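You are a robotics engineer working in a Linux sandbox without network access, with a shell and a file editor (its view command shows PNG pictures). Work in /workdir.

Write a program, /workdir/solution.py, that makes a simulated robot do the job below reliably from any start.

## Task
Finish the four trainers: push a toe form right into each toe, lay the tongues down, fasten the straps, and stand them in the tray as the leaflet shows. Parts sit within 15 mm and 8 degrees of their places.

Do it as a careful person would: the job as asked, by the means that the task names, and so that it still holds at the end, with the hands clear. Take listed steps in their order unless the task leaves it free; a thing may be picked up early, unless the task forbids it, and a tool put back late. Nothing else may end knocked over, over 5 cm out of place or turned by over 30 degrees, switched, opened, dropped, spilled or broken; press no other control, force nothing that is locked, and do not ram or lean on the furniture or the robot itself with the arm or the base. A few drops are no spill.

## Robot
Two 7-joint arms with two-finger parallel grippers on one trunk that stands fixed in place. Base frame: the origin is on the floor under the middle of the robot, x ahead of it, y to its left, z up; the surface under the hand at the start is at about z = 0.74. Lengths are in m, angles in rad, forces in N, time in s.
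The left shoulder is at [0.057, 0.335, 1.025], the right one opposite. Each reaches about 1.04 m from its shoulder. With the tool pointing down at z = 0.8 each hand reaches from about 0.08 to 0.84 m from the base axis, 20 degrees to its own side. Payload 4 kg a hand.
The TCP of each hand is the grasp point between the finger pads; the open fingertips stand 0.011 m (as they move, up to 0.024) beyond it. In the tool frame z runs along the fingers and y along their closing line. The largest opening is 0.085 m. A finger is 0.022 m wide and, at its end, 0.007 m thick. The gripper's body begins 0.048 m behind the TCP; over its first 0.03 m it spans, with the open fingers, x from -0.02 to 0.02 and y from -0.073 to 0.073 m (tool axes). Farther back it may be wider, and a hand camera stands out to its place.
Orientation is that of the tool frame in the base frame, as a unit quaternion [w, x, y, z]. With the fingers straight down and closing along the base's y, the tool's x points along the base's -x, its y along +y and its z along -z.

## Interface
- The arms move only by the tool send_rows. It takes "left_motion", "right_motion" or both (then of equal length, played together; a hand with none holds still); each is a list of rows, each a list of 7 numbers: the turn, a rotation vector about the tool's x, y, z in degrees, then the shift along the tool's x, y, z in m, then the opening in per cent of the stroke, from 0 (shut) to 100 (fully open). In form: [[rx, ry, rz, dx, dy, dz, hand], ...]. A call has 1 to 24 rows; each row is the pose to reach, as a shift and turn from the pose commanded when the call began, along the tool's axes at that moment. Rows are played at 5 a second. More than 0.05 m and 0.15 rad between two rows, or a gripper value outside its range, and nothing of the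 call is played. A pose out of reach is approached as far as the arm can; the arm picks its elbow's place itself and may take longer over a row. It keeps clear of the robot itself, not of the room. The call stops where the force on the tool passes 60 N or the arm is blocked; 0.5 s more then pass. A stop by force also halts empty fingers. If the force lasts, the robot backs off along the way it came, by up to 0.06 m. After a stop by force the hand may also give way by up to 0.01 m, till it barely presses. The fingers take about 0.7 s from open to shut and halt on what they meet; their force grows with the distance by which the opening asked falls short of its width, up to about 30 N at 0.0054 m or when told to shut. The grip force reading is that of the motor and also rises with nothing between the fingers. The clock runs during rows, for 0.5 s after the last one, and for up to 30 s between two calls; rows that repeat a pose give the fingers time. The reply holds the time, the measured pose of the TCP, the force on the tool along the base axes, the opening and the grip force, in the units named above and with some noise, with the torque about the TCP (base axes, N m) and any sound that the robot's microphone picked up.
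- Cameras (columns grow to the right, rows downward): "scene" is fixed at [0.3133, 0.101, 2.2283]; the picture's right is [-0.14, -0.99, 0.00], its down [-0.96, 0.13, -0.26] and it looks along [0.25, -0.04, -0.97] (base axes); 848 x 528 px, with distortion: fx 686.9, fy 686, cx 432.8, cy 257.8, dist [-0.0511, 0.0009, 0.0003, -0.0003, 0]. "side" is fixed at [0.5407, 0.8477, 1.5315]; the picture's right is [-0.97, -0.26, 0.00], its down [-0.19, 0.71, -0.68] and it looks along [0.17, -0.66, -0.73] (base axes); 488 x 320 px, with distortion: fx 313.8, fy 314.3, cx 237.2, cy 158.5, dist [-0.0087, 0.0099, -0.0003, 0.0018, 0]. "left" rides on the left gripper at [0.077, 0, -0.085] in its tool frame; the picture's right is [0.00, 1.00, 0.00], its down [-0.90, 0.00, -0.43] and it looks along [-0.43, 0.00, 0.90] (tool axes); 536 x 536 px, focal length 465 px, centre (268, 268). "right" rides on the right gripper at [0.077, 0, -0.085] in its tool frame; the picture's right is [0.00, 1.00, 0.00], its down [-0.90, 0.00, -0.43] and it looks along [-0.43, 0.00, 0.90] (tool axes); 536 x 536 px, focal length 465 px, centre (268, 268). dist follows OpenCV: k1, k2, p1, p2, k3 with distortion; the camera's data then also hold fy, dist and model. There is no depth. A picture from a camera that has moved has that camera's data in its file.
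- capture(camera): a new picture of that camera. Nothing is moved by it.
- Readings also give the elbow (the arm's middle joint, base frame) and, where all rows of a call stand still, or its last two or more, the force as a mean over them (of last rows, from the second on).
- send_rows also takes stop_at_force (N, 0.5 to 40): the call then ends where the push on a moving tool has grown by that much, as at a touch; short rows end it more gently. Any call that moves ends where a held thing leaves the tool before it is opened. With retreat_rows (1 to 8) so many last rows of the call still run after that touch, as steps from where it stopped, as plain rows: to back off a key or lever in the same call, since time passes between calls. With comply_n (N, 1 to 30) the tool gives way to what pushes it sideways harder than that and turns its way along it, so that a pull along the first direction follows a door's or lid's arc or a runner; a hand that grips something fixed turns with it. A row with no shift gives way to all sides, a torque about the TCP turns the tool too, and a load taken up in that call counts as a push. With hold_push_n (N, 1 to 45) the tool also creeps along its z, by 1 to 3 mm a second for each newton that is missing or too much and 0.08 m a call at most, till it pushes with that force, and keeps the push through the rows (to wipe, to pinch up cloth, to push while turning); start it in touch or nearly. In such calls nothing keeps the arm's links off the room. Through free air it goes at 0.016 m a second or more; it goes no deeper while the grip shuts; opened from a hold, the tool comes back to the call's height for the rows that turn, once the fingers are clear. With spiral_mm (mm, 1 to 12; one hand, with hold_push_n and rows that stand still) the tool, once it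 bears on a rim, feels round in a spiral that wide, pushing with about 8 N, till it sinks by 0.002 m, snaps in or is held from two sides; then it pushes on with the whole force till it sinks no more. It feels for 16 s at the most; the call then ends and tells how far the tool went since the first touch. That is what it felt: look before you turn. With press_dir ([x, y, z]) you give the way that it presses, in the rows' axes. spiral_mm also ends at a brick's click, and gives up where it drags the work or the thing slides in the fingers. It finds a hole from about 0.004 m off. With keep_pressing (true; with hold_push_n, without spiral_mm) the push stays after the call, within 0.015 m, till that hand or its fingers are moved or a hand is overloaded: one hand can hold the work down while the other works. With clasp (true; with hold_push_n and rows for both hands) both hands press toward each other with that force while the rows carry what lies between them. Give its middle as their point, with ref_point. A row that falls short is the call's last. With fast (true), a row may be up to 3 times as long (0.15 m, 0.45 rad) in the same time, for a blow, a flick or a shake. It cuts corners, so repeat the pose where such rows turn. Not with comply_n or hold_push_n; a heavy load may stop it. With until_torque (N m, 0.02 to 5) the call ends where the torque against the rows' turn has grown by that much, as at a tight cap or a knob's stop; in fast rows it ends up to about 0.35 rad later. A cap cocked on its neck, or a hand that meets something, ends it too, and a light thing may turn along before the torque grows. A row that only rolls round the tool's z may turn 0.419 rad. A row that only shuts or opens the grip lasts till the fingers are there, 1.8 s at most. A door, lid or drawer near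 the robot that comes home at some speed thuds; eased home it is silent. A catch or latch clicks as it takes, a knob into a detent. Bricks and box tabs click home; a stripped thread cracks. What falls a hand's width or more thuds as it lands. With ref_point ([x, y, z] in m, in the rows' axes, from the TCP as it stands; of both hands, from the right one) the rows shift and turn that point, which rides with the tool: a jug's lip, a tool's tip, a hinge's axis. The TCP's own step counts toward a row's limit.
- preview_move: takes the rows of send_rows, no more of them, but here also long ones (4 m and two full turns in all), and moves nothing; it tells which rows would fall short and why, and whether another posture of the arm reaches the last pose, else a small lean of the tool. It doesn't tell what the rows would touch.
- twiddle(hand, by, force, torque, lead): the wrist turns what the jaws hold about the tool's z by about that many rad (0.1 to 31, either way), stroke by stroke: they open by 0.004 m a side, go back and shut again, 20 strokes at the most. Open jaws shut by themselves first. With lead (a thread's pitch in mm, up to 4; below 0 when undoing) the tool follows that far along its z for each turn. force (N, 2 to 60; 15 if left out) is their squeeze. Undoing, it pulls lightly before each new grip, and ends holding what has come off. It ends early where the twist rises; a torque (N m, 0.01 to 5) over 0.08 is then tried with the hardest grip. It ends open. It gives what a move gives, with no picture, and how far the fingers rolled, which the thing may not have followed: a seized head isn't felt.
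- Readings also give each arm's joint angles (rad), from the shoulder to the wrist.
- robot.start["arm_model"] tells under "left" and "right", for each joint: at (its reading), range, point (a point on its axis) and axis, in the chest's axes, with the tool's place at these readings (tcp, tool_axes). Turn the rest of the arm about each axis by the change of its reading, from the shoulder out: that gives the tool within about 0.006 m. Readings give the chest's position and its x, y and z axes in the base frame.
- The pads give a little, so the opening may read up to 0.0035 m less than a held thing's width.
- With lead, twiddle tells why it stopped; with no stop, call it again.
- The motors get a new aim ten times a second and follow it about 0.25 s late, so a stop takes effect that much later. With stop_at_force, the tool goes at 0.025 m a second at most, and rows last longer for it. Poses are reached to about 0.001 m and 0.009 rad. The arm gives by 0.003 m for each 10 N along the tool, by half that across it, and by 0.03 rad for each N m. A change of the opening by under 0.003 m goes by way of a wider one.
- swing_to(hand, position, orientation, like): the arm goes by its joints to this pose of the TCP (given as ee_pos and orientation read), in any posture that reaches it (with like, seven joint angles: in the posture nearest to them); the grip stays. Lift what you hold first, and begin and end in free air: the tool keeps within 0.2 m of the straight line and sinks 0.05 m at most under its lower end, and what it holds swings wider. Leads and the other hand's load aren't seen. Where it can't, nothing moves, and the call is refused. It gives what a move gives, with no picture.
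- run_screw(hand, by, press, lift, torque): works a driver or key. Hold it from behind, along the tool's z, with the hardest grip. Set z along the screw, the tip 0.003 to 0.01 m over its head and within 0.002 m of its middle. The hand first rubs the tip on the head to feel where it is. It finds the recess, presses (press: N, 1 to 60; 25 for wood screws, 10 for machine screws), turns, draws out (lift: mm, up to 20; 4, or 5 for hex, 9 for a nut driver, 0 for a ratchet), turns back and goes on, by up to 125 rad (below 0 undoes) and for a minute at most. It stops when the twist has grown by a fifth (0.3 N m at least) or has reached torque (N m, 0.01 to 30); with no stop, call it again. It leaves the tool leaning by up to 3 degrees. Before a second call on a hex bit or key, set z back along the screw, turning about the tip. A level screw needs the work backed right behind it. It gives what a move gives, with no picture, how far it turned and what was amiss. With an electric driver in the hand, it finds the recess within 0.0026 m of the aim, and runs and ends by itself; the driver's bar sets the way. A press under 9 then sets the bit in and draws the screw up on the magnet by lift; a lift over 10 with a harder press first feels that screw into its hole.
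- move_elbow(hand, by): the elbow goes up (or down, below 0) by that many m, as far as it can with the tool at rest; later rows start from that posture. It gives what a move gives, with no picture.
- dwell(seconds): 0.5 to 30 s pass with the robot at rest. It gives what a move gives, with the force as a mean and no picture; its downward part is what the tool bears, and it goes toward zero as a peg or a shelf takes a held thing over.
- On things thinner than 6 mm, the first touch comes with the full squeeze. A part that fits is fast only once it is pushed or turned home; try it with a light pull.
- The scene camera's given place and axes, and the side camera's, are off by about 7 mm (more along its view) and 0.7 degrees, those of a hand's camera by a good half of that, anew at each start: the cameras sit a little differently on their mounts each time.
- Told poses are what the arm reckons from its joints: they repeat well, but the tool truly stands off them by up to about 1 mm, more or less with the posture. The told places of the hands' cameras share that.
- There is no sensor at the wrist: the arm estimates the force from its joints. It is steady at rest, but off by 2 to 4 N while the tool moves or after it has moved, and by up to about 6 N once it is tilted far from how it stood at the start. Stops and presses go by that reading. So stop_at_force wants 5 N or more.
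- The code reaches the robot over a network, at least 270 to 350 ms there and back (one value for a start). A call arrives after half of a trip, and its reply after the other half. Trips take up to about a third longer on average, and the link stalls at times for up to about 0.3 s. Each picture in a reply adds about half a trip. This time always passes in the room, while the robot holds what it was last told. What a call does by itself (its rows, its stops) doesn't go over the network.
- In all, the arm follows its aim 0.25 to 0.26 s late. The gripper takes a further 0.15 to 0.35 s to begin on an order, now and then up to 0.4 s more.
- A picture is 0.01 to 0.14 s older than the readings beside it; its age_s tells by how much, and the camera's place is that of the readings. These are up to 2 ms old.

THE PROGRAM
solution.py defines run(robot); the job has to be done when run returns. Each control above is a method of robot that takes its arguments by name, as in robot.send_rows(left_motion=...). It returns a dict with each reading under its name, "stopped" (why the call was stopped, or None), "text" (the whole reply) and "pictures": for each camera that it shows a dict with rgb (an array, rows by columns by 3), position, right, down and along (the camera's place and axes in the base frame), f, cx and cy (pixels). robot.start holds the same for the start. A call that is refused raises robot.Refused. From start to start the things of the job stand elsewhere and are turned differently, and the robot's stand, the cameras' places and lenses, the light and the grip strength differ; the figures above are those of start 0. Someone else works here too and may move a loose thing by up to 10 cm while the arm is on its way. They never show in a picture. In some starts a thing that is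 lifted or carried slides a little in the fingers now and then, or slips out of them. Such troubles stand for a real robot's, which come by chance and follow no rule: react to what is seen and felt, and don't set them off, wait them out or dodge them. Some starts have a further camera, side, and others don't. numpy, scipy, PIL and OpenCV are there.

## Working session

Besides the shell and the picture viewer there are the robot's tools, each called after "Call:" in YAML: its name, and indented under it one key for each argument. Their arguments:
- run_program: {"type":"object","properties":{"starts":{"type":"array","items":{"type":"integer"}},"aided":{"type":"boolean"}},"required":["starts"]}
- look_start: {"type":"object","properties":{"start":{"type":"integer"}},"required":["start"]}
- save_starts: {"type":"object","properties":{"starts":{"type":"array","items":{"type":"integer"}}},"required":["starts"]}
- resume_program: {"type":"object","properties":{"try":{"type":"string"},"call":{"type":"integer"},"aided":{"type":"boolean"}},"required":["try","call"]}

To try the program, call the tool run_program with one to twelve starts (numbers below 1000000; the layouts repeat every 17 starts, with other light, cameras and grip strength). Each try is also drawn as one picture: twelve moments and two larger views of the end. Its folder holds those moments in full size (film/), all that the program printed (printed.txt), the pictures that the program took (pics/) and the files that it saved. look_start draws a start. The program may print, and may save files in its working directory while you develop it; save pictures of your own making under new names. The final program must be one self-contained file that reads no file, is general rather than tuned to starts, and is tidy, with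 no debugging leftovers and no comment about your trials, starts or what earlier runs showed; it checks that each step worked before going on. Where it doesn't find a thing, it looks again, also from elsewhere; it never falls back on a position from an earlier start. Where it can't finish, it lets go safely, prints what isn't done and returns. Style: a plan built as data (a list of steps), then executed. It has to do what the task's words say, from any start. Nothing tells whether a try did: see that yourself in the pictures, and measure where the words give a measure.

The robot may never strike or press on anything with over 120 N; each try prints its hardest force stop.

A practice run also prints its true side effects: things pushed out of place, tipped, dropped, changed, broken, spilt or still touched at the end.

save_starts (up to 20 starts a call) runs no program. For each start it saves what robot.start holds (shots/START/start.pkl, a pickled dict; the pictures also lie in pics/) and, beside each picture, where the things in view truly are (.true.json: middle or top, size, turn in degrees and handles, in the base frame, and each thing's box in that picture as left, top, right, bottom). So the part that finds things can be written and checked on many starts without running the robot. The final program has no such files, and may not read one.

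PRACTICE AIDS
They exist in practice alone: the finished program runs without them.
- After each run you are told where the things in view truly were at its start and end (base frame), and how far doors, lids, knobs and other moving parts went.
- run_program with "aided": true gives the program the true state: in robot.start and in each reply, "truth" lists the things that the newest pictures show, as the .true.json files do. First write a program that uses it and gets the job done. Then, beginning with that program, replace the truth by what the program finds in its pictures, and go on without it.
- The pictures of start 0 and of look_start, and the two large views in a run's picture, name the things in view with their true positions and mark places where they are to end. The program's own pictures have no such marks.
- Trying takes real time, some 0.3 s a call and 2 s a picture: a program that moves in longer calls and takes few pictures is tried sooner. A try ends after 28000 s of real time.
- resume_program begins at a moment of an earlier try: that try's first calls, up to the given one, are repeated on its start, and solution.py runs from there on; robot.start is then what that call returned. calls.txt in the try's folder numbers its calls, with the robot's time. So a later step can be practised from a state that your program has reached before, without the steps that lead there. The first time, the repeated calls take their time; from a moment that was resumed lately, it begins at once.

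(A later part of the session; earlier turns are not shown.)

View /workdir/v/show.png

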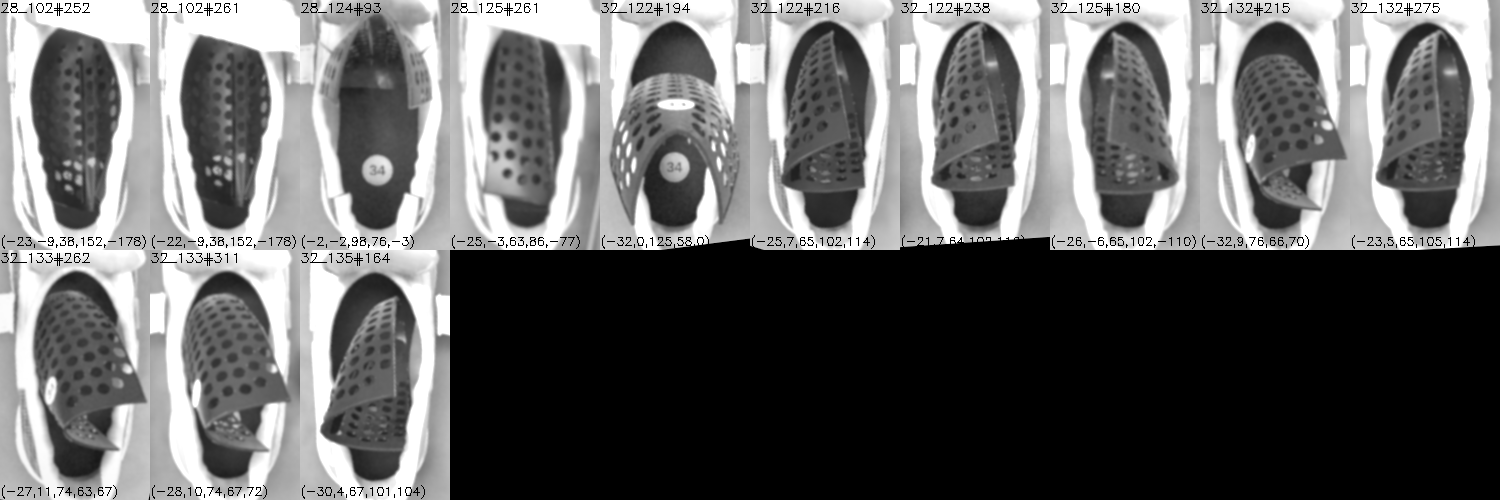

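```bash
cd /workdir && ls && wc -l src/*.py && cat src/1_*.py src/2_*.py
```

```text
dev
pics
runs
shots
solution.py
src
src_v1
src_v2
src_v3
src_v4
src_v5
src_v6
src_v7
start0
v
   143 src/1_geometry.py
   159 src/2_shapes.py
   454 src/3_vision.py
   185 src/4_arms.py
   225 src/5_planner.py
   298 src/6_motions.py
    86 src/7_bench.py
   555 src/8_worker.py
    59 src/9_plan.py
  2164 total
"""Finish four trainers: toe forms in, tongues down, straps fastened, then into the tray.

The hand cameras find the things by fitting their known shapes to the pictures. Each motion is
chosen from a family of tool poses that is checked for reach and for room, and each step of the
plan is checked by sight before the next one begins.

Poses are 4x4 matrices in metres, angles are in degrees. A thing's own frame has its origin under
its middle, x toward its toe or nose and z up; shapes are given in that frame in millimetres.
"""
import heapq
import itertools
import math
from collections import Counter
from contextlib import suppress
from dataclasses import dataclass, replace
from functools import lru_cache, partial

import cv2
import numpy as np
from scipy.optimize import least_squares
from scipy.spatial import cKDTree
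from scipy.spatial.transform import Rotation

HANDS = ("left", "right")
TABLE_Z = 0.74
FULL_GAP = 0.085


class Setback(Exception):
    """Something did not work; the step it belongs to may be tried again."""


# ---------------------------------------------------------------------------------- geometry

def mm(*values):
    return np.array(values, float) / 1000


def turn(axis, degrees):
    c, s = math.cos(math.radians(degrees)), math.sin(math.radians(degrees))
    i, j = {"x": (1, 2), "y": (2, 0), "z": (0, 1)}[axis]
    matrix = np.eye(3)
    matrix[i, i], matrix[i, j], matrix[j, i], matrix[j, j] = c, -s, s, c
    return matrix


def pose(position=(0, 0, 0), rotation=None):
    matrix = np.eye(4)
    matrix[:3, 3] = position
    if rotation is not None:
        matrix[:3, :3] = rotation
    return matrix


def level(x, y, yaw, z=0.0):
    return pose((x, y, z), turn("z", yaw))


def heading(frame):
    return math.degrees(math.atan2(frame[1, 0], frame[0, 0]))


def wrapped(degrees):
    return (degrees + 180) % 360 - 180


def inverse(frame):
    return pose(-frame[:3, :3].T @ frame[:3, 3], frame[:3, :3].T)


def carry(frame, points):
    return np.asarray(points) @ frame[:3, :3].T + frame[:3, 3]


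def shifted(frame, x=0.0, y=0.0, z=0.0):
    return pose((x, y, z)) @ frame


def apart(a, b):
    """Level distance and difference of heading between two poses."""
    return math.dist(a[:2, 3], b[:2, 3]), abs(wrapped(heading(a) - heading(b)))


def aim(yaw=0.0, pitch=0.0, roll=0.0, spin=0.0):
    """Tool rotation: fingers down and camera ahead, then leaning ahead and to the left."""
    lean = turn("z", yaw) @ turn("x", roll) @ turn("y", -pitch)
    return lean @ turn("z", spin) @ np.diag([1.0, -1.0, -1.0])


def subdivided(start, goals, step, degrees=7.5):
    """Poses after start that lead through the goals in steps no larger than those given."""
    poses = []
    for goal in goals:
        shift = goal[:3, 3] - start[:3, 3]
        twist = Rotation.from_matrix(start[:3, :3].T @ goal[:3, :3]).as_rotvec()
        count = max(1, math.ceil(np.linalg.norm(shift) / step),
                    math.ceil(math.degrees(np.linalg.norm(twist)) / degrees))
        shares = np.arange(1, count + 1)[:, None] / count
        turns = Rotation.from_rotvec(shares * twist).as_matrix()
        poses += [pose(start[:3, 3] + share * shift, start[:3, :3] @ part)
                  for share, part in zip(shares, turns)]
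        start = goal
    return poses


def ring(half, z=None):
    """Closed outline in metres from its left half in millimetres."""
    left = np.array([row if z is None else (*row, z) for row in half], float) / 1000
    return np.vstack([left, left[::-1] * (1, -1, 1)])


def resampled(line, count):
    run = np.r_[0, np.cumsum(np.linalg.norm(np.diff(line, axis=0), axis=1))]
    marks = np.linspace(0, run[-1], count)
    return np.column_stack([np.interp(marks, run, column) for column in line.T])


def skin(*lines, spacing=0.008):
    """Points on the surface that spans the given lines."""
    length = max(np.linalg.norm(np.diff(line, axis=0), axis=1).sum() for line in lines)
    lines = [resampled(line, math.ceil(length / spacing) + 1) for line in lines]
    points = [lines[0]]
    for lower, upper in zip(lines, lines[1:]):
        points += [np.linspace(a, b, math.ceil(math.dist(a, b) / spacing) + 1)[1:]
                   for a, b in zip(lower, upper)]
    return np.vstack(points)


def lattice(xs, ys, z):
    """A level grid of points in metres from its marks in millimetres."""
    return np.stack(np.meshgrid(xs, ys, z, indexing="ij"), -1)[:, :, 0] / 1000


def corners(boxes):
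    """Corner points of boxes given as rows (x0, x1, y0, y1, z0, z1)."""
    picks = list(itertools.product((0, 1), (2, 3), (4, 5)))
    return np.asarray(boxes)[:, picks]


def ramp(value, low, high):
    return np.clip((value - low) / (high - low), 0, 1)


# ------------------------------------------------------------------------------------ shapes

SOLE = [(-113, 0), (-110, 15), (-100, 29), (-85, 37), (-65, 38), (-40, 38), (-10, 40), (20, 42),
        (50, 43), (80, 38), (100, 30), (114, 17), (121, 0)]
UPPER = [(-103, 0), (-98, 16), (-80, 28), (-50, 34), (-20, 38), (20, 39), (50, 38), (80, 32),
         (100, 22), (113, 0)]
COLLAR = [(-113, 0, 102), (-109, 11, 101), (-97, 19, 96), (-80, 23, 86), (-60, 28, 81),
          (-45, 31, 85), (-30, 33, 88), (-10, 33, 81), (10, 30, 73), (24, 17, 69), (30, 0, 68)]
OPENING = [(-104, 0, 102), (-100, 9, 99), (-80, 15, 86), (-60, 19, 81), (-45, 22, 85),
           (-30, 25, 88), (-10, 26, 80), (5, 22, 73), (18, 14, 68), (24, 0, 66)]
INSOLE = [(-100, 0), (-98, 16), (-80, 26), (-50, 27), (-20, 28), (20, 33), (100, 30)]
TOE_MESH = [(68, 0, 57), (66, 11, 56), (58, 20, 56), (50, 26, 54), (70, 25, 51), (90, 19, 49),
            (102, 10, 48), (106, 0, 48)]
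TONGUE = [(0, 0, 0), (-8, 22, 3), (-11, 27, 30), (-10, 27, 50), (-7, 16, 66), (-3, 0, 73)]
STRAP_OPEN = [(38, 62), (54, 80), (65, 111), (84, 130), (85, 150), (70, 173)]
STRAP_SHUT = [(39, 62), (34, 80), (20, 92), (0, 96), (-20, 92), (-34, 80), (-40, 60)]
FORM_SECTIONS = [(-57.5, 15.3, 39.2), (-45, 21.1, 38.8), (-30, 25.4, 37.7), (-15, 29.3, 36),
                 (0, 30.1, 33.5), (15, 29.8, 30.4), (30, 27.9, 26.8), (42, 23.3, 22.5),
                 (50, 17.5, 17.5), (55, 10.1, 10.4), (57.5, 5.1, 1.3)]
FORM_ARCHES = [np.array([mm(x, width * math.cos(t), height * abs(math.sin(t)) ** 1.22)
                         for t in np.linspace(0, math.pi, 11)])
               for x, width, height in FORM_SECTIONS]
FORM_SHELL = skin(*FORM_ARCHES)
UPTURN = pose(mm(2.5, 0, 32), turn("y", 11) @ turn("x", 180))  # how a form lies on its back
ON_SIDE = pose(mm(0, 20, 0), turn("x", 90))
ON_NOSE = pose(mm(57, 0, 3), turn("y", 59)) @ pose(mm(-57, 0, 0))  # from where it settles on its base
WAIST = 0.048  # the opening at which a form is held
RIM = 0.058
WAIST_HEIGHT = 0.016  # just under its shoulders, which keep it from sliding out
FORK = 0.038  # the opening that fits round a form's rear without squeezing it
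FORM_SPREAD = 47  # mm from its middle at which a form bears on the table, on the whole
TRAY_HALF = mm(131, 212)
TRAY_HEIGHT = 0.024
TRAY_FLOOR = 0.005
BAY_WIDTH = 0.104


def disc(x, z, radius):
    angles = np.linspace(0, 2 * math.pi, 12, endpoint=False)
    return np.array([mm(x + radius * math.cos(t), radius * math.sin(t), z) for t in angles])


def rectangle(half_x, half_y, z):
    return np.array([(-half_x, -half_y, z), (half_x, -half_y, z), (half_x, half_y, z),
                     (-half_x, half_y, z), (-half_x, -half_y, z)])


def tongue_outline(down):
    return carry(pose(mm(31, 0, 68), turn("y", -60 if down else 0)), ring(TONGUE))


def strap_edges(side, shut):
    bends = STRAP_SHUT if shut else STRAP_OPEN
    return [np.array([mm(x, side * y, z) for y, z in bends]) for x in (-8, 14)]


@lru_cache(maxsize=None)
def shoe_surface(side, tongue_down, strapped):
    tongue = tongue_outline(tongue_down)
    half = len(tongue) // 2
    return np.vstack([skin(ring(SOLE, 3), ring(SOLE, 27), ring(UPPER, 45), ring(COLLAR)),
                      skin(tongue[:half], tongue[[0, half]], tongue[half:][::-1]),
                      skin(*strap_edges(side, strapped))])


@dataclass(eq=False)
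class Thing:
    pose: np.ndarray

    def cloud(self):
        return carry(self.pose, self.surface)

    def __str__(self):
        return type(self).__name__.lower()


@dataclass
class Seat:
    """How a form sits in a shoe."""

    shortfall: float = math.inf  # mm by which it is short of the toe
    skew: float = 0.0  # mm by which its sticker lies left of the middle
    lie: str = "flat"  # or "perched" on the collars, "standing" between them, or "rolled" over


@dataclass(eq=False)
class Shoe(Thing):
    colour: str
    side: int  # where the strap is hinged: +1 (its left) on a right shoe, -1 on a left shoe
    seat: Seat = None
    tongue_down: bool = False
    strapped: bool = False

    @property
    def filled(self):
        return bool(self.seat) and self.seat.shortfall < 4.5 and abs(self.seat.skew) < 5.5

    @property
    def surface(self):
        return shoe_surface(self.side, self.tongue_down, self.strapped)

    def __str__(self):
        return f"{self.colour} {'right' if self.side > 0 else 'left'} trainer"


@dataclass(eq=False)
class Form(Thing):
    upturned: bool = False

    @property
    def surface(self):
        return carry(UPTURN, FORM_SHELL) if self.upturned else FORM_SHELL


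class Tray(Thing):
    """Its x runs along the bays, away from the wall that is labelled for the heels."""

    surface = np.vstack(
        [skin(rectangle(*TRAY_HALF, 0.008), rectangle(*TRAY_HALF, TRAY_HEIGHT),
              rectangle(*(TRAY_HALF - 0.004), TRAY_HEIGHT))]
        + [skin(np.array([(x, k * BAY_WIDTH, 0.012) for x in (-TRAY_HALF[0], TRAY_HALF[0])]))
           for k in (-1, 0, 1)])

    def bay(self, number):
        """Middle of a bay's floor, counted from the left as seen from the heel side."""
        return self.pose @ pose((0, (1.5 - number) * BAY_WIDTH, TRAY_FLOOR))

    def holds(self, point):
        return bool(np.all(np.abs(carry(inverse(self.pose), point)[:2]) < TRAY_HALF))


class Leaflet(Thing):
    """A card folded like a tent; its origin is the middle of its front edge."""

    edges = [mm((x, -210, z), (x, 210, z)) for x, z in ((0, 0), (170, 235), (220, 0))]
    surface = skin(*edges, spacing=0.012)


def finger_reach(gap):
    """How far the fingertips stand beyond the TCP; they swing forward as they close."""
    return 0.011 + 0.95 * (math.sqrt(0.05715 ** 2 - (gap / 2 - 0.005) ** 2) - 0.0431)


def hand_boxes(gap):
    """The half y > 0 of the hand as boxes in the tool frame, from the fingertip to the wrist."""
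    h, tip, wide = 500 * gap, 1000 * finger_reach(gap), gap / FULL_GAP
    return mm((-11, 11, h, h + 8, tip - 10, tip),
              (-11, 11, h, h + 14, tip - 40, tip - 10),
              (-14, 14, h, h + 22, tip - 46, tip - 38),
              (-20, 20, h, h + 31, tip - 60, tip - 45),
              (-20, 20, 0, 46 + 27 * wide, tip - 75, tip - 60),
              (-20, 20, 0, 62 + 11 * wide, -95, tip - 75),
              (-38, 38, 0, 42, -165, -65),
              (30, 100, 0, 24, -120, -80),
              (-60, -30, 0, 20, -120, -84),
              (40, 95, 0, 45, -168, -140),
              (-48, 48, 0, 48, -350, -140))
```

```bash
cd /workdir && cat src/3_*.py
```

```text
# ------------------------------------------------------------------------------------ vision

CAMERA_MOUNT = pose((0.077, 0, -0.085), turn("y", -25.5) @ turn("z", 90))
TABLE_TINT = np.float32([0.62, 1.0, 0.78])

# For each kind of patch in a thing's outline: how well each class of pixel speaks for it.
PATCHES = {
    "around": {},
    "leather": {"white": 1, "grey": 0.2, "blue": 0.5, "green": 0.5, "table": -1, "dark": -1},
    "blue": {"blue": 2, "table": -1, "dark": -1},
    "green": {"green": 2, "table": -0.5, "dark": -1},
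    "lining": {"white": 0.5, "grey": 0.5, "table": -0.5, "dark": -0.3},
    "black": {"dark": 1, "white": -1, "grey": -1, "table": -1, "blue": -1, "green": -1},
    "gloss": {"dark": 1, "white": -1, "grey": 0.3, "table": -0.5, "blue": -1, "green": -1},
    "hollow": {"dark": 1, "white": -1, "grey": 0.5, "table": 0.1},
    "sticker": {"white": 2, "grey": 1, "dark": -2},
    "tongue": {"white": 0.8, "grey": 0.4, "blue": 0.8, "green": 0.8, "table": -0.5},
    "strap": {"white": 0.5, "grey": 0.1, "table": -0.5, "dark": -0.5},
    "plain": {"white": 1, "grey": 1, "table": -1, "dark": -1},
    "shaded": {"white": 1, "grey": 1, "table": -1, "dark": -0.2},
}
PATCH_CODES = {name: code for code, name in enumerate(PATCHES, 1)}


@lru_cache(maxsize=None)
def shoe_patches(colour, side, tongue_down, strapped):
    rear, front = strap_edges(side, strapped)
    parts = [("leather", np.vstack([ring(SOLE, 3), ring(SOLE, 27), ring(UPPER, 45)]), "hull"),
             ("leather", np.vstack([ring(UPPER, 45), ring(COLLAR)]), "hull"),
             (colour, ring(TOE_MESH), "outline"),
             ("lining", ring(OPENING), "outline"),
             ("black", ring(INSOLE, 24), "lining"),
             ("sticker", disc(-60, 24, 10), "black"),
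             ("tongue", tongue_outline(tongue_down), "hull")]
    parts += [("strap", np.vstack([rear[i:i + 2], front[i:i + 2]]), "hull")
              for i in range(len(rear) - 1)]
    toe_inward = level(0, 0, 1.15 * side)
    return [(kind, carry(toe_inward, points), manner) for kind, points, manner in parts]


@lru_cache(maxsize=None)
def form_patches(upturned):
    shell = carry(UPTURN if upturned else pose(), np.vstack(FORM_ARCHES))
    body = [("around", shell * (1.2, 1.35, 1), "hull"), ("black", shell, "hull")]
    if upturned:
        return body + [("hollow", shell * (0.85, 0.65, 0.6) + mm(-6, 0, 2), "hull")]
    return body + [("gloss", shell * (0.8, 0.55, 0.6) + mm(-4, 0, 12), "hull"),
                   ("sticker", disc(-31, 37.5, 8), "outline")]


def patches(thing):
    """How a thing looks: (kind, points, how it is drawn or what it shows through), in order."""
    if isinstance(thing, Shoe):
        return shoe_patches(thing.colour, thing.side, thing.tongue_down, thing.strapped)
    if isinstance(thing, Form):
        return form_patches(thing.upturned)
    if isinstance(thing, Tray):
        body = np.vstack([rectangle(*TRAY_HALF, TRAY_HEIGHT), rectangle(*(TRAY_HALF - 0.003), 0)])
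        return [("around", body * (1.1, 1.06, 1), "hull"), ("shaded", body, "hull")]
    return [("plain", np.vstack(thing.edges), "hull")]


def classify(rgb):
    """Soft classes of the pixels; the table's own green serves to even out light and cast."""
    image = cv2.GaussianBlur(rgb.astype(np.float32), (0, 0), 1.0) + 8
    red, green, blue = np.log(image).transpose(2, 0, 1)
    cloth = (2 * green - red - blue > 0.55) & (green - blue > 0.15) & (image[..., 1] > 70)
    unclipped = ramp(image.min(2), 250, 228)
    reference = np.median(image[cloth], 0) if cloth.mean() > 0.01 else 150 * TABLE_TINT
    image *= TABLE_TINT / reference
    red, green, blue = np.log(image).transpose(2, 0, 1)
    over_red, over_blue = green - red, green - blue
    cloth = (cloth & (image[..., 1] > 0.6) & (over_blue > 0.17)).astype(np.float32)
    light = ((cv2.blur(cloth * image[..., 1], (201, 201)) + 0.02)
             / (cv2.blur(cloth, (201, 201)) + 0.02))
    bright = image[..., 1] / light
    speckle = cv2.getStructuringElement(cv2.MORPH_ELLIPSE, (7, 7))
    dark = ramp(cv2.morphologyEx(bright, cv2.MORPH_OPEN, speckle), 0.62, 0.44)
    tinted = ramp(over_red, 0.17, 0.33) * (1 - dark) * unclipped
    table = tinted * ramp(over_blue - 0.25 * over_red, -0.02, 0.05)
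    mesh = ramp(over_blue, -0.10, -0.20) * (1 - dark - tinted) * unclipped
    plain = 1 - dark - tinted - mesh
    white = plain * ramp(bright, 1.0, 1.35)
    return {"dark": dark, "table": table, "green": tinted - table, "blue": mesh,
            "white": white, "grey": plain - white,
            "dyed": ramp(np.abs(np.maximum(green, blue) - red), 0.2, 0.35) * unclipped}, bright


def roughness(image, scale):
    return np.std(image - cv2.GaussianBlur(image, (0, 0), scale))


def tool_of(shot):
    told = pose(shot["position"], np.column_stack([shot[k] for k in ("right", "down", "along")]))
    return told @ inverse(CAMERA_MOUNT)


def sight_pads(shots):
    """Points on the edges of the open pads (tool frame) and the directions in which they show."""
    tip, half = finger_reach(FULL_GAP), FULL_GAP / 2
    edges = [((-0.007, half, tip), (0.007, half, tip), -1),
             ((-0.011, half, tip - 0.005), (-0.011, half, tip - 0.028), -1),
             ((0.011, half + 0.0013, tip - 0.005), (0.011, half + 0.0013, tip - 0.022), 1)]
    spots = np.vstack([np.linspace(a, b, 16) * (1, s, 1) for a, b, _ in edges for s in (1, -1)])
    brighter = np.repeat([way * s for _, _, way in edges for s in (1, -1)], 16)
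    greys = [np.log(shot["rgb"].astype(np.float32).mean(2) + 8) for shot in shots]
    focus, centre = shots[0]["f"], np.array([shots[0]["cx"], shots[0]["cy"]]) - 0.5

    def directions(changes):
        seen = carry(inverse(CAMERA_MOUNT), spots) - changes[:, None, :3]
        roll = changes[:, None, 3:] / 0.06 * (1, -1)
        return (seen[..., :2] + roll * seen[..., 1::-1]) / seen[..., 2:]

    best = np.zeros(4)
    for step, count, rolls, blur in ((0.0012, 15, 0, 3), (0.0004, 4, 4, 1.5), (0.0001, 4, 4, 1)):
        slope = np.median([np.gradient(cv2.GaussianBlur(grey, (0, 0), blur), axis=1) * blur
                           for grey in greys], 0)
        span = range(-count, count + 1)
        grid = best + step * np.array(list(itertools.product(span, span, span,
                                                             range(-rolls, rolls + 1))))
        slopes = (cv2.remap(slope, np.float32(directions(part) * focus + centre), None,
                            cv2.INTER_LINEAR) for part in np.array_split(grid, 30))
        best = grid[np.hstack([np.tanh(4 * brighter * part).mean(1) for part in slopes]).argmax()]
    return spots, directions(best[None])[0]


def matched_rays(shots):
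    """For each pair of pictures: both tool poses and the rays to the features that they share."""
    sift, matcher = cv2.SIFT_create(contrastThreshold=0.02), cv2.BFMatcher()
    marked = []
    for shot in shots:
        marks, traits = sift.detectAndCompute(cv2.cvtColor(shot["rgb"], cv2.COLOR_RGB2GRAY), None)
        if len(marks) > 10:
            plane = (np.array([m.pt for m in marks]) + 0.25 - (shot["cx"], shot["cy"])) / shot["f"]
            marked.append((tool_of(shot), np.column_stack([plane, np.ones(len(marks))]), traits))
    pairs = []
    for (tool_a, rays_a, traits_a), (tool_b, rays_b, traits_b) in itertools.combinations(marked, 2):
        sure = [(first.queryIdx, first.trainIdx)
                for first, second in matcher.knnMatch(traits_a, traits_b, k=2)
                if first.distance < 0.7 * second.distance]
        if len(sure) > 10 and math.dist(tool_a[:3, 3], tool_b[:3, 3]) > 0.05:
            in_a, in_b = np.array(sure).T
            pairs.append((tool_a, tool_b, rays_a[in_a], rays_b[in_b]))
    return pairs


def calibrate_mount(shots):
    """The camera's true pose on the hand: the pads show where they are and shared rays meet."""
    spots, shown = sight_pads(shots)
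    pairs, focus = matched_rays(shots), shots[0]["f"]

    def mount(change):
        return CAMERA_MOUNT @ pose(change[:3], Rotation.from_rotvec(change[3:]).as_matrix())

    def misfit(change):
        seen = carry(inverse(mount(change)), spots)
        errors = [focus * (seen[:, :2] / seen[:, 2:] - shown).ravel(), change[3:] / 0.02]
        for tool_a, tool_b, rays_a, rays_b in pairs:
            link = inverse(tool_a @ mount(change)) @ tool_b @ mount(change)
            normals = np.cross(link[:3, 3], rays_b @ link[:3, :3].T)
            errors.append(focus * (normals * rays_a).sum(1) / np.linalg.norm(normals, axis=1))
        return np.concatenate(errors)

    change = np.zeros(6)
    for tolerance in (8.0, 2.0, 0.6):
        change = least_squares(misfit, change, loss="cauchy", f_scale=tolerance, x_scale=0.005).x
    return mount(change)


class Picture:
    """A hand camera's picture, with the parts that the hand itself hides masked."""

    def __init__(self, shot, mount, gap):
        self.tool = tool_of(shot)
        self.camera = self.tool @ mount
        self.focus, self.centre = shot["f"], np.array([shot["cx"], shot["cy"]]) - 0.5
        self.classes, self.bright = classify(shot["rgb"])
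        self.size = self.bright.shape
        hidden = np.zeros(self.size, np.uint8)
        for box, side in itertools.product(corners(hand_boxes(gap)[:4]), (1, -1)):
            self.fill(hidden, carry(self.tool, box * (1, side, 1)), 1)
        self.free = cv2.dilate(hidden, np.ones((13, 13))) == 0
        self.evidence = np.stack([np.zeros(self.size, np.float32)] + [
            sum((weight * self.classes[name] for name, weight in weights.items()),
                np.zeros(self.size, np.float32)) for weights in PATCHES.values()])

    def project(self, points):
        seen = carry(inverse(self.camera), points)
        return seen[..., :2] / np.maximum(seen[..., 2:], 0.02) * self.focus + self.centre

    def ground(self, pixels, height):
        """Where the pixels' rays are at that height over the table."""
        rays = (pixels - self.centre) / self.focus @ self.camera[:3, :2].T + self.camera[:3, 2]
        drop = TABLE_Z + height - self.camera[2, 3]
        return self.camera[:3, 3] + rays * drop / np.minimum(rays[..., 2:], -0.05)

    def sample(self, image, points):
        """The image at a grid of points, and which of them are in plain view."""
        u, v = np.float32(self.project(points)).transpose(2, 0, 1)
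        return (cv2.remap(image, u, v, cv2.INTER_LINEAR),
                cv2.remap(np.float32(self.free), u, v, cv2.INTER_LINEAR) > 0.99)

    def fill(self, canvas, points, code, hull=True):
        outline = np.int32(np.round(self.project(points) * 16))
        cv2.fillPoly(canvas, [cv2.convexHull(outline) if hull else outline], code, shift=4)

    def draw(self, thing):
        canvas = np.zeros(self.size, np.uint8)
        for kind, points, manner in patches(thing):
            points = carry(thing.pose, points)
            if manner in PATCH_CODES:
                layer = np.zeros_like(canvas)
                self.fill(layer, points, PATCH_CODES[manner])
                canvas[(layer == canvas) & (layer > 0)] = PATCH_CODES[kind]
            else:
                self.fill(canvas, points, PATCH_CODES[kind], manner == "hull")
        return canvas

    def besides(self, things):
        """Mask of what is hidden neither by the hand nor by these things."""
        covered = np.zeros(self.size, np.uint8)
        for thing in things:
            covered |= self.draw(thing) > PATCH_CODES["around"]
        return self.free & (cv2.dilate(covered, np.ones((5, 5))) == 0)

    def score(self, thing, mask):
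        canvas = (self.draw(thing) * mask).ravel()
        pixels = np.flatnonzero(canvas)
        return float(self.evidence.reshape(len(self.evidence), -1)[canvas[pixels], pixels].sum())

    def pixel_area(self, place):
        return (carry(inverse(self.camera), place)[2] / self.focus) ** 2

    def in_view(self, thing, mask):
        u, v = np.float32(self.project(thing.cloud()[None, ::5])).transpose(2, 0, 1)
        return float(cv2.remap(np.float32(mask), u, v, cv2.INTER_NEAREST).mean())

    def blobs(self, image, mask, height, least_area):
        """Middles of the blobs of a class that cover at least that area, largest first."""
        solid = cv2.morphologyEx(np.uint8((image > 0.5) & mask), cv2.MORPH_OPEN, np.ones((7, 7)))
        _, _, stats, middles = cv2.connectedComponentsWithStats(solid)
        found = []
        for pixels, middle in zip(stats[1:, cv2.CC_STAT_AREA], middles[1:]):
            place = self.ground(middle, height)
            area = pixels * self.pixel_area(place)
            if area > least_area:
                found.append((area, place))
        return [place for _, place in sorted(found, key=lambda entry: -entry[0])]


def likeness(thing, picture, mask):
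    """From 0 to 1: how well the least convincing visible patch of a thing matches."""
    if isinstance(thing, Shoe):
        tests = [(thing.colour, thing.colour), ("black", "dark"),
                 ("leather", "white", "grey", thing.colour)]
    elif isinstance(thing, Form):
        tests = [("black", "dark"), ("around", "table", "grey", "white")]
    else:
        tests = [("shaded", "white", "grey", "dark"), ("around", "table", "dark")]
    canvas, shares = picture.draw(thing) * mask, []
    for kind, *names in tests:
        patch = canvas == PATCH_CODES[kind]
        if patch.sum() * picture.pixel_area(thing.pose[:3, 3]) > 0.0008:
            shares.append(sum(picture.classes[name][patch].mean() for name in names))
    return min(shares, default=0.0)


def slide_on_table(x, y, swing):
    return level(x, y, math.degrees(swing))


def fit(thing, views, first=0.008, last=0.0004, change=slide_on_table):
    """Move a copy of a thing till it best explains the views (picture, mask); with its score."""
    lever = 0.6 * np.abs(thing.surface).max()
    moves = [np.array(move) * sign for sign in (1, -1)
             for move in ((1, 0, 0), (0, 1, 0), (0, 0, 1), (0, 0.7, 0.7), (0, 0.7, -0.7))]

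    def score(candidate):
        return sum(picture.score(candidate, mask) for picture, mask in views)

    best, step = score(thing), first
    for _ in range(60):
        before = best
        for x, y, swing in np.array(moves) * step:
            candidate = replace(thing, pose=thing.pose @ change(x, y, swing / lever))
            value = score(candidate)
            if value > best:
                best, thing = value, candidate
        if best == before:
            step /= 2
            if step < last:
                break
    return best, thing


def best_fit(guesses, views, keep=2, first=0.008):
    guesses = sorted(guesses, key=lambda guess: -sum(p.score(guess, mask) for p, mask in views))
    rough = [fit(guess, views, first, 0.002) for guess in guesses[:keep]]
    return fit(max(rough, key=lambda entry: entry[0])[1], views, 0.001)[1]


def poses_around(place, offset, turns, z=TABLE_Z):
    """Poses of every heading that put a thing's point (offset, 0) at a place."""
    return [level(*place[:2], yaw, z) @ pose((-offset, 0, 0)) for yaw in turns]


def find_shoes(picture, kinds, others=()):
    """Upright shoes in a picture, each a copy of that one of the kinds which it resembles most."""
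    found = []
    for colour in sorted({kind.colour for kind in kinds}):
        for toe in picture.blobs(picture.classes[colour], picture.besides(others), 0.052, 0.0008):
            mask = picture.besides([*others, *found])
            guesses = [replace(kind, pose=frame) for kind in kinds if kind.colour == colour
                       for frame in poses_around(toe, 0.081, range(0, 360, 12))]
            shoe = best_fit(guesses, [(picture, mask)], keep=3)
            if picture.in_view(shoe, mask) > 0.55 and likeness(shoe, picture, mask) > 0.6:
                found.append(shoe)
    return found


def lies_upturned(form, picture):
    """Whether neither end of a form shows the sticker; as believed unless both are in view."""
    ends = carry(form.pose, [disc(x, 37.5, 5.5) for x in (-31, 31)])
    values, seen = picture.sample(picture.bright, ends)
    return bool(np.percentile(values, 75, axis=1).max() < 1.2) if seen.all() else form.upturned


def find_forms(picture, tray, mask):
    def holes_ahead(frame):
        nose = carry(frame, lattice(range(30, 47), range(-14, 15), 10))
        return roughness(np.log(picture.sample(picture.bright, nose)[0] + 0.05), 2.5)

    found = []
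    for middle in picture.blobs(picture.classes["dark"], mask, 0.02, 0.0014):
        floor = TABLE_Z + (TRAY_FLOOR if tray and tray.holds(middle) else 0)
        for _ in range(2):
            guesses = [Form(frame) for frame in poses_around(middle, 0, range(0, 360, 20), floor)]
            form = best_fit(guesses, [(picture, mask)], keep=3, first=0.016)
            frames, upturned = [form.pose, form.pose @ level(0, 0, 180)], lies_upturned(form, picture)
            guesses = [Form(min(frames, key=holes_ahead), True)] if upturned else map(Form, frames)
            form = best_fit(guesses, [(picture, mask)])
            if picture.in_view(form, mask) < 0.6 or likeness(form, picture, mask) < 0.72:
                break
            found.append(form)
            mask = mask & picture.besides([form])
    return found


def plain_blobs(views, height, least_area):
    return [middle for picture, mask in views for middle in picture.blobs(
        picture.classes["grey"] + picture.classes["white"], mask, height, least_area)]


def find_tray(pictures, others):
    views = [(picture, picture.besides(others)) for picture in pictures]
    guesses = [Tray(frame) for middle in plain_blobs(views, TRAY_HEIGHT, 0.02)
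               for frame in poses_around(middle, 0, range(-90, 90, 15))]
    guesses = [guess for guess in guesses if any(p.in_view(guess, p.free) > 0.6 for p in pictures)]
    if guesses:
        tray = best_fit(guesses, views, keep=3, first=0.032)
        if any(picture.in_view(tray, picture.free) > 0.6 and likeness(tray, picture, mask) > 0.75
               for picture, mask in views):
            return tray
    return None


def find_leaflet(pictures, table, others):
    views = [(picture, picture.besides(others)) for picture in pictures]
    guesses = [Leaflet(frame) for middle in plain_blobs(views, 0.055, 0.015)
               if table.right < middle[1] < table.left and middle[0] > table.front
               for frame in poses_around(middle, 0.04, (-15, 0, 15))]
    return best_fit(guesses, views, first=0.032) if guesses else None


@dataclass
class Table:
    front: float
    right: float
    left: float

    def bears(self, points):
        x, y = points[:, 0], points[:, 1]
        return x.min() > self.front + 0.01 and y.min() > self.right and y.max() < self.left

    def mask(self, picture):
        pixels = np.dstack(np.meshgrid(*map(np.arange, picture.size[::-1])))
        x, y, _ = picture.ground(pixels, 0).transpose(2, 0, 1)
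        return (x > self.front + 0.004) & (y > self.right + 0.004) & (y < self.left - 0.004)


def find_table(pictures):
    """The table's edges: where its green ends, seen from above, with a drop in brightness."""
    step = 0.002
    xs, ys = np.arange(0.3, 1.05, step), np.arange(-1.0, 1.0, step)
    grid = np.stack(np.meshgrid(xs, ys, TABLE_Z, indexing="ij"), -1)[:, :, 0]
    layers = [picture.sample(picture.classes["table"] * np.minimum(picture.bright, 1) ** 2, grid)
              for picture in pictures]
    cloth = np.max([values * seen for values, seen in layers], 0)

    def span(profile, places):
        inside = np.flatnonzero(profile > 0.65)
        if not len(inside):
            raise Setback("the table is not in view")
        return places[inside[0]], places[inside[-1]]

    return Table(span(np.percentile(cloth, 92, axis=1), xs)[0],
                 *span(np.percentile(cloth, 85, axis=0), ys))


def label_contrast(picture, tray):
    """How much brighter the middle of the tray's heel wall is than the rest; None if unseen."""
    ys, zs = np.arange(-0.09, 0.091, 0.003), np.arange(0.003, 0.018, 0.001)
    wall = np.stack(np.meshgrid(0.002 - TRAY_HALF[0], ys, zs, indexing="ij"), -1)[0]
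    values, seen = picture.sample(picture.bright, carry(tray.pose, wall))
    if seen.mean() < 0.95:
        return None
    columns = values.mean(1)
    return float(np.median(columns[np.abs(ys) < 0.04]) / np.median(columns[np.abs(ys) > 0.052]))


def form_seat(picture, shoe):
    """How the form sits in a shoe, told by its sticker; None if only the plain insole shows."""
    def brightness(points):
        return picture.sample(picture.bright, carry(shoe.pose, points))[0]

    def find_disc(places, radius):
        places = places.reshape(-1, 3)
        inside, outside = (ramp(brightness(places[:, None] + disc(0, 0, size)), 0.35, 0.6)
                           for size in (0.8 * radius, 1.3 * radius))
        contrasts = inside.mean(1) - outside[:, 2:-1].mean(1)
        return places[contrasts.argmax()], contrasts.max()

    sticker, contrast = find_disc(lattice(range(-52, 25), range(-16, 17), 61.5), 8)
    if contrast > 0.55:
        along = brightness(sticker + lattice(range(-9, 10), range(-5, 6), 0)).max(1)
        foreshortened = sticker[0] < 0.008 and (along > 0.6 * along.max()).sum() < 10
        return Seat(lie="standing") if foreshortened else Seat(19 - 1000 * sticker[0], 1000 * sticker[1])
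    if roughness(brightness(lattice(range(-30, 12), range(-9, 10), 50)), 4) < 0.025:
        return None
    insole_label = find_disc(lattice(range(-67, -53), range(-6, 7), 24), 9.8)[1]
    return Seat(lie="standing" if insole_label > 0.8 else "flat")


def closures(picture, shoe):
    """Whether a shoe's tongue lies down and its strap runs across it, as seen from above."""
    def dyed(*lines):
        points = carry(shoe.pose, skin(*lines, spacing=0.002))
        return picture.sample(picture.classes["dyed"], points[None])[0].mean()

    tongue = dyed(*(mm((x, -15, z), (x, 15, z)) for x, z in ((-13, 93), (-23, 99))))
    uncovered = dyed(*(mm(*((x, shoe.side * y, z) for y, z in STRAP_SHUT[2:6])) for x in (-3, 7)))
    return bool(tongue > 0.4), bool(tongue > 0.4 and uncovered < 0.1)
```

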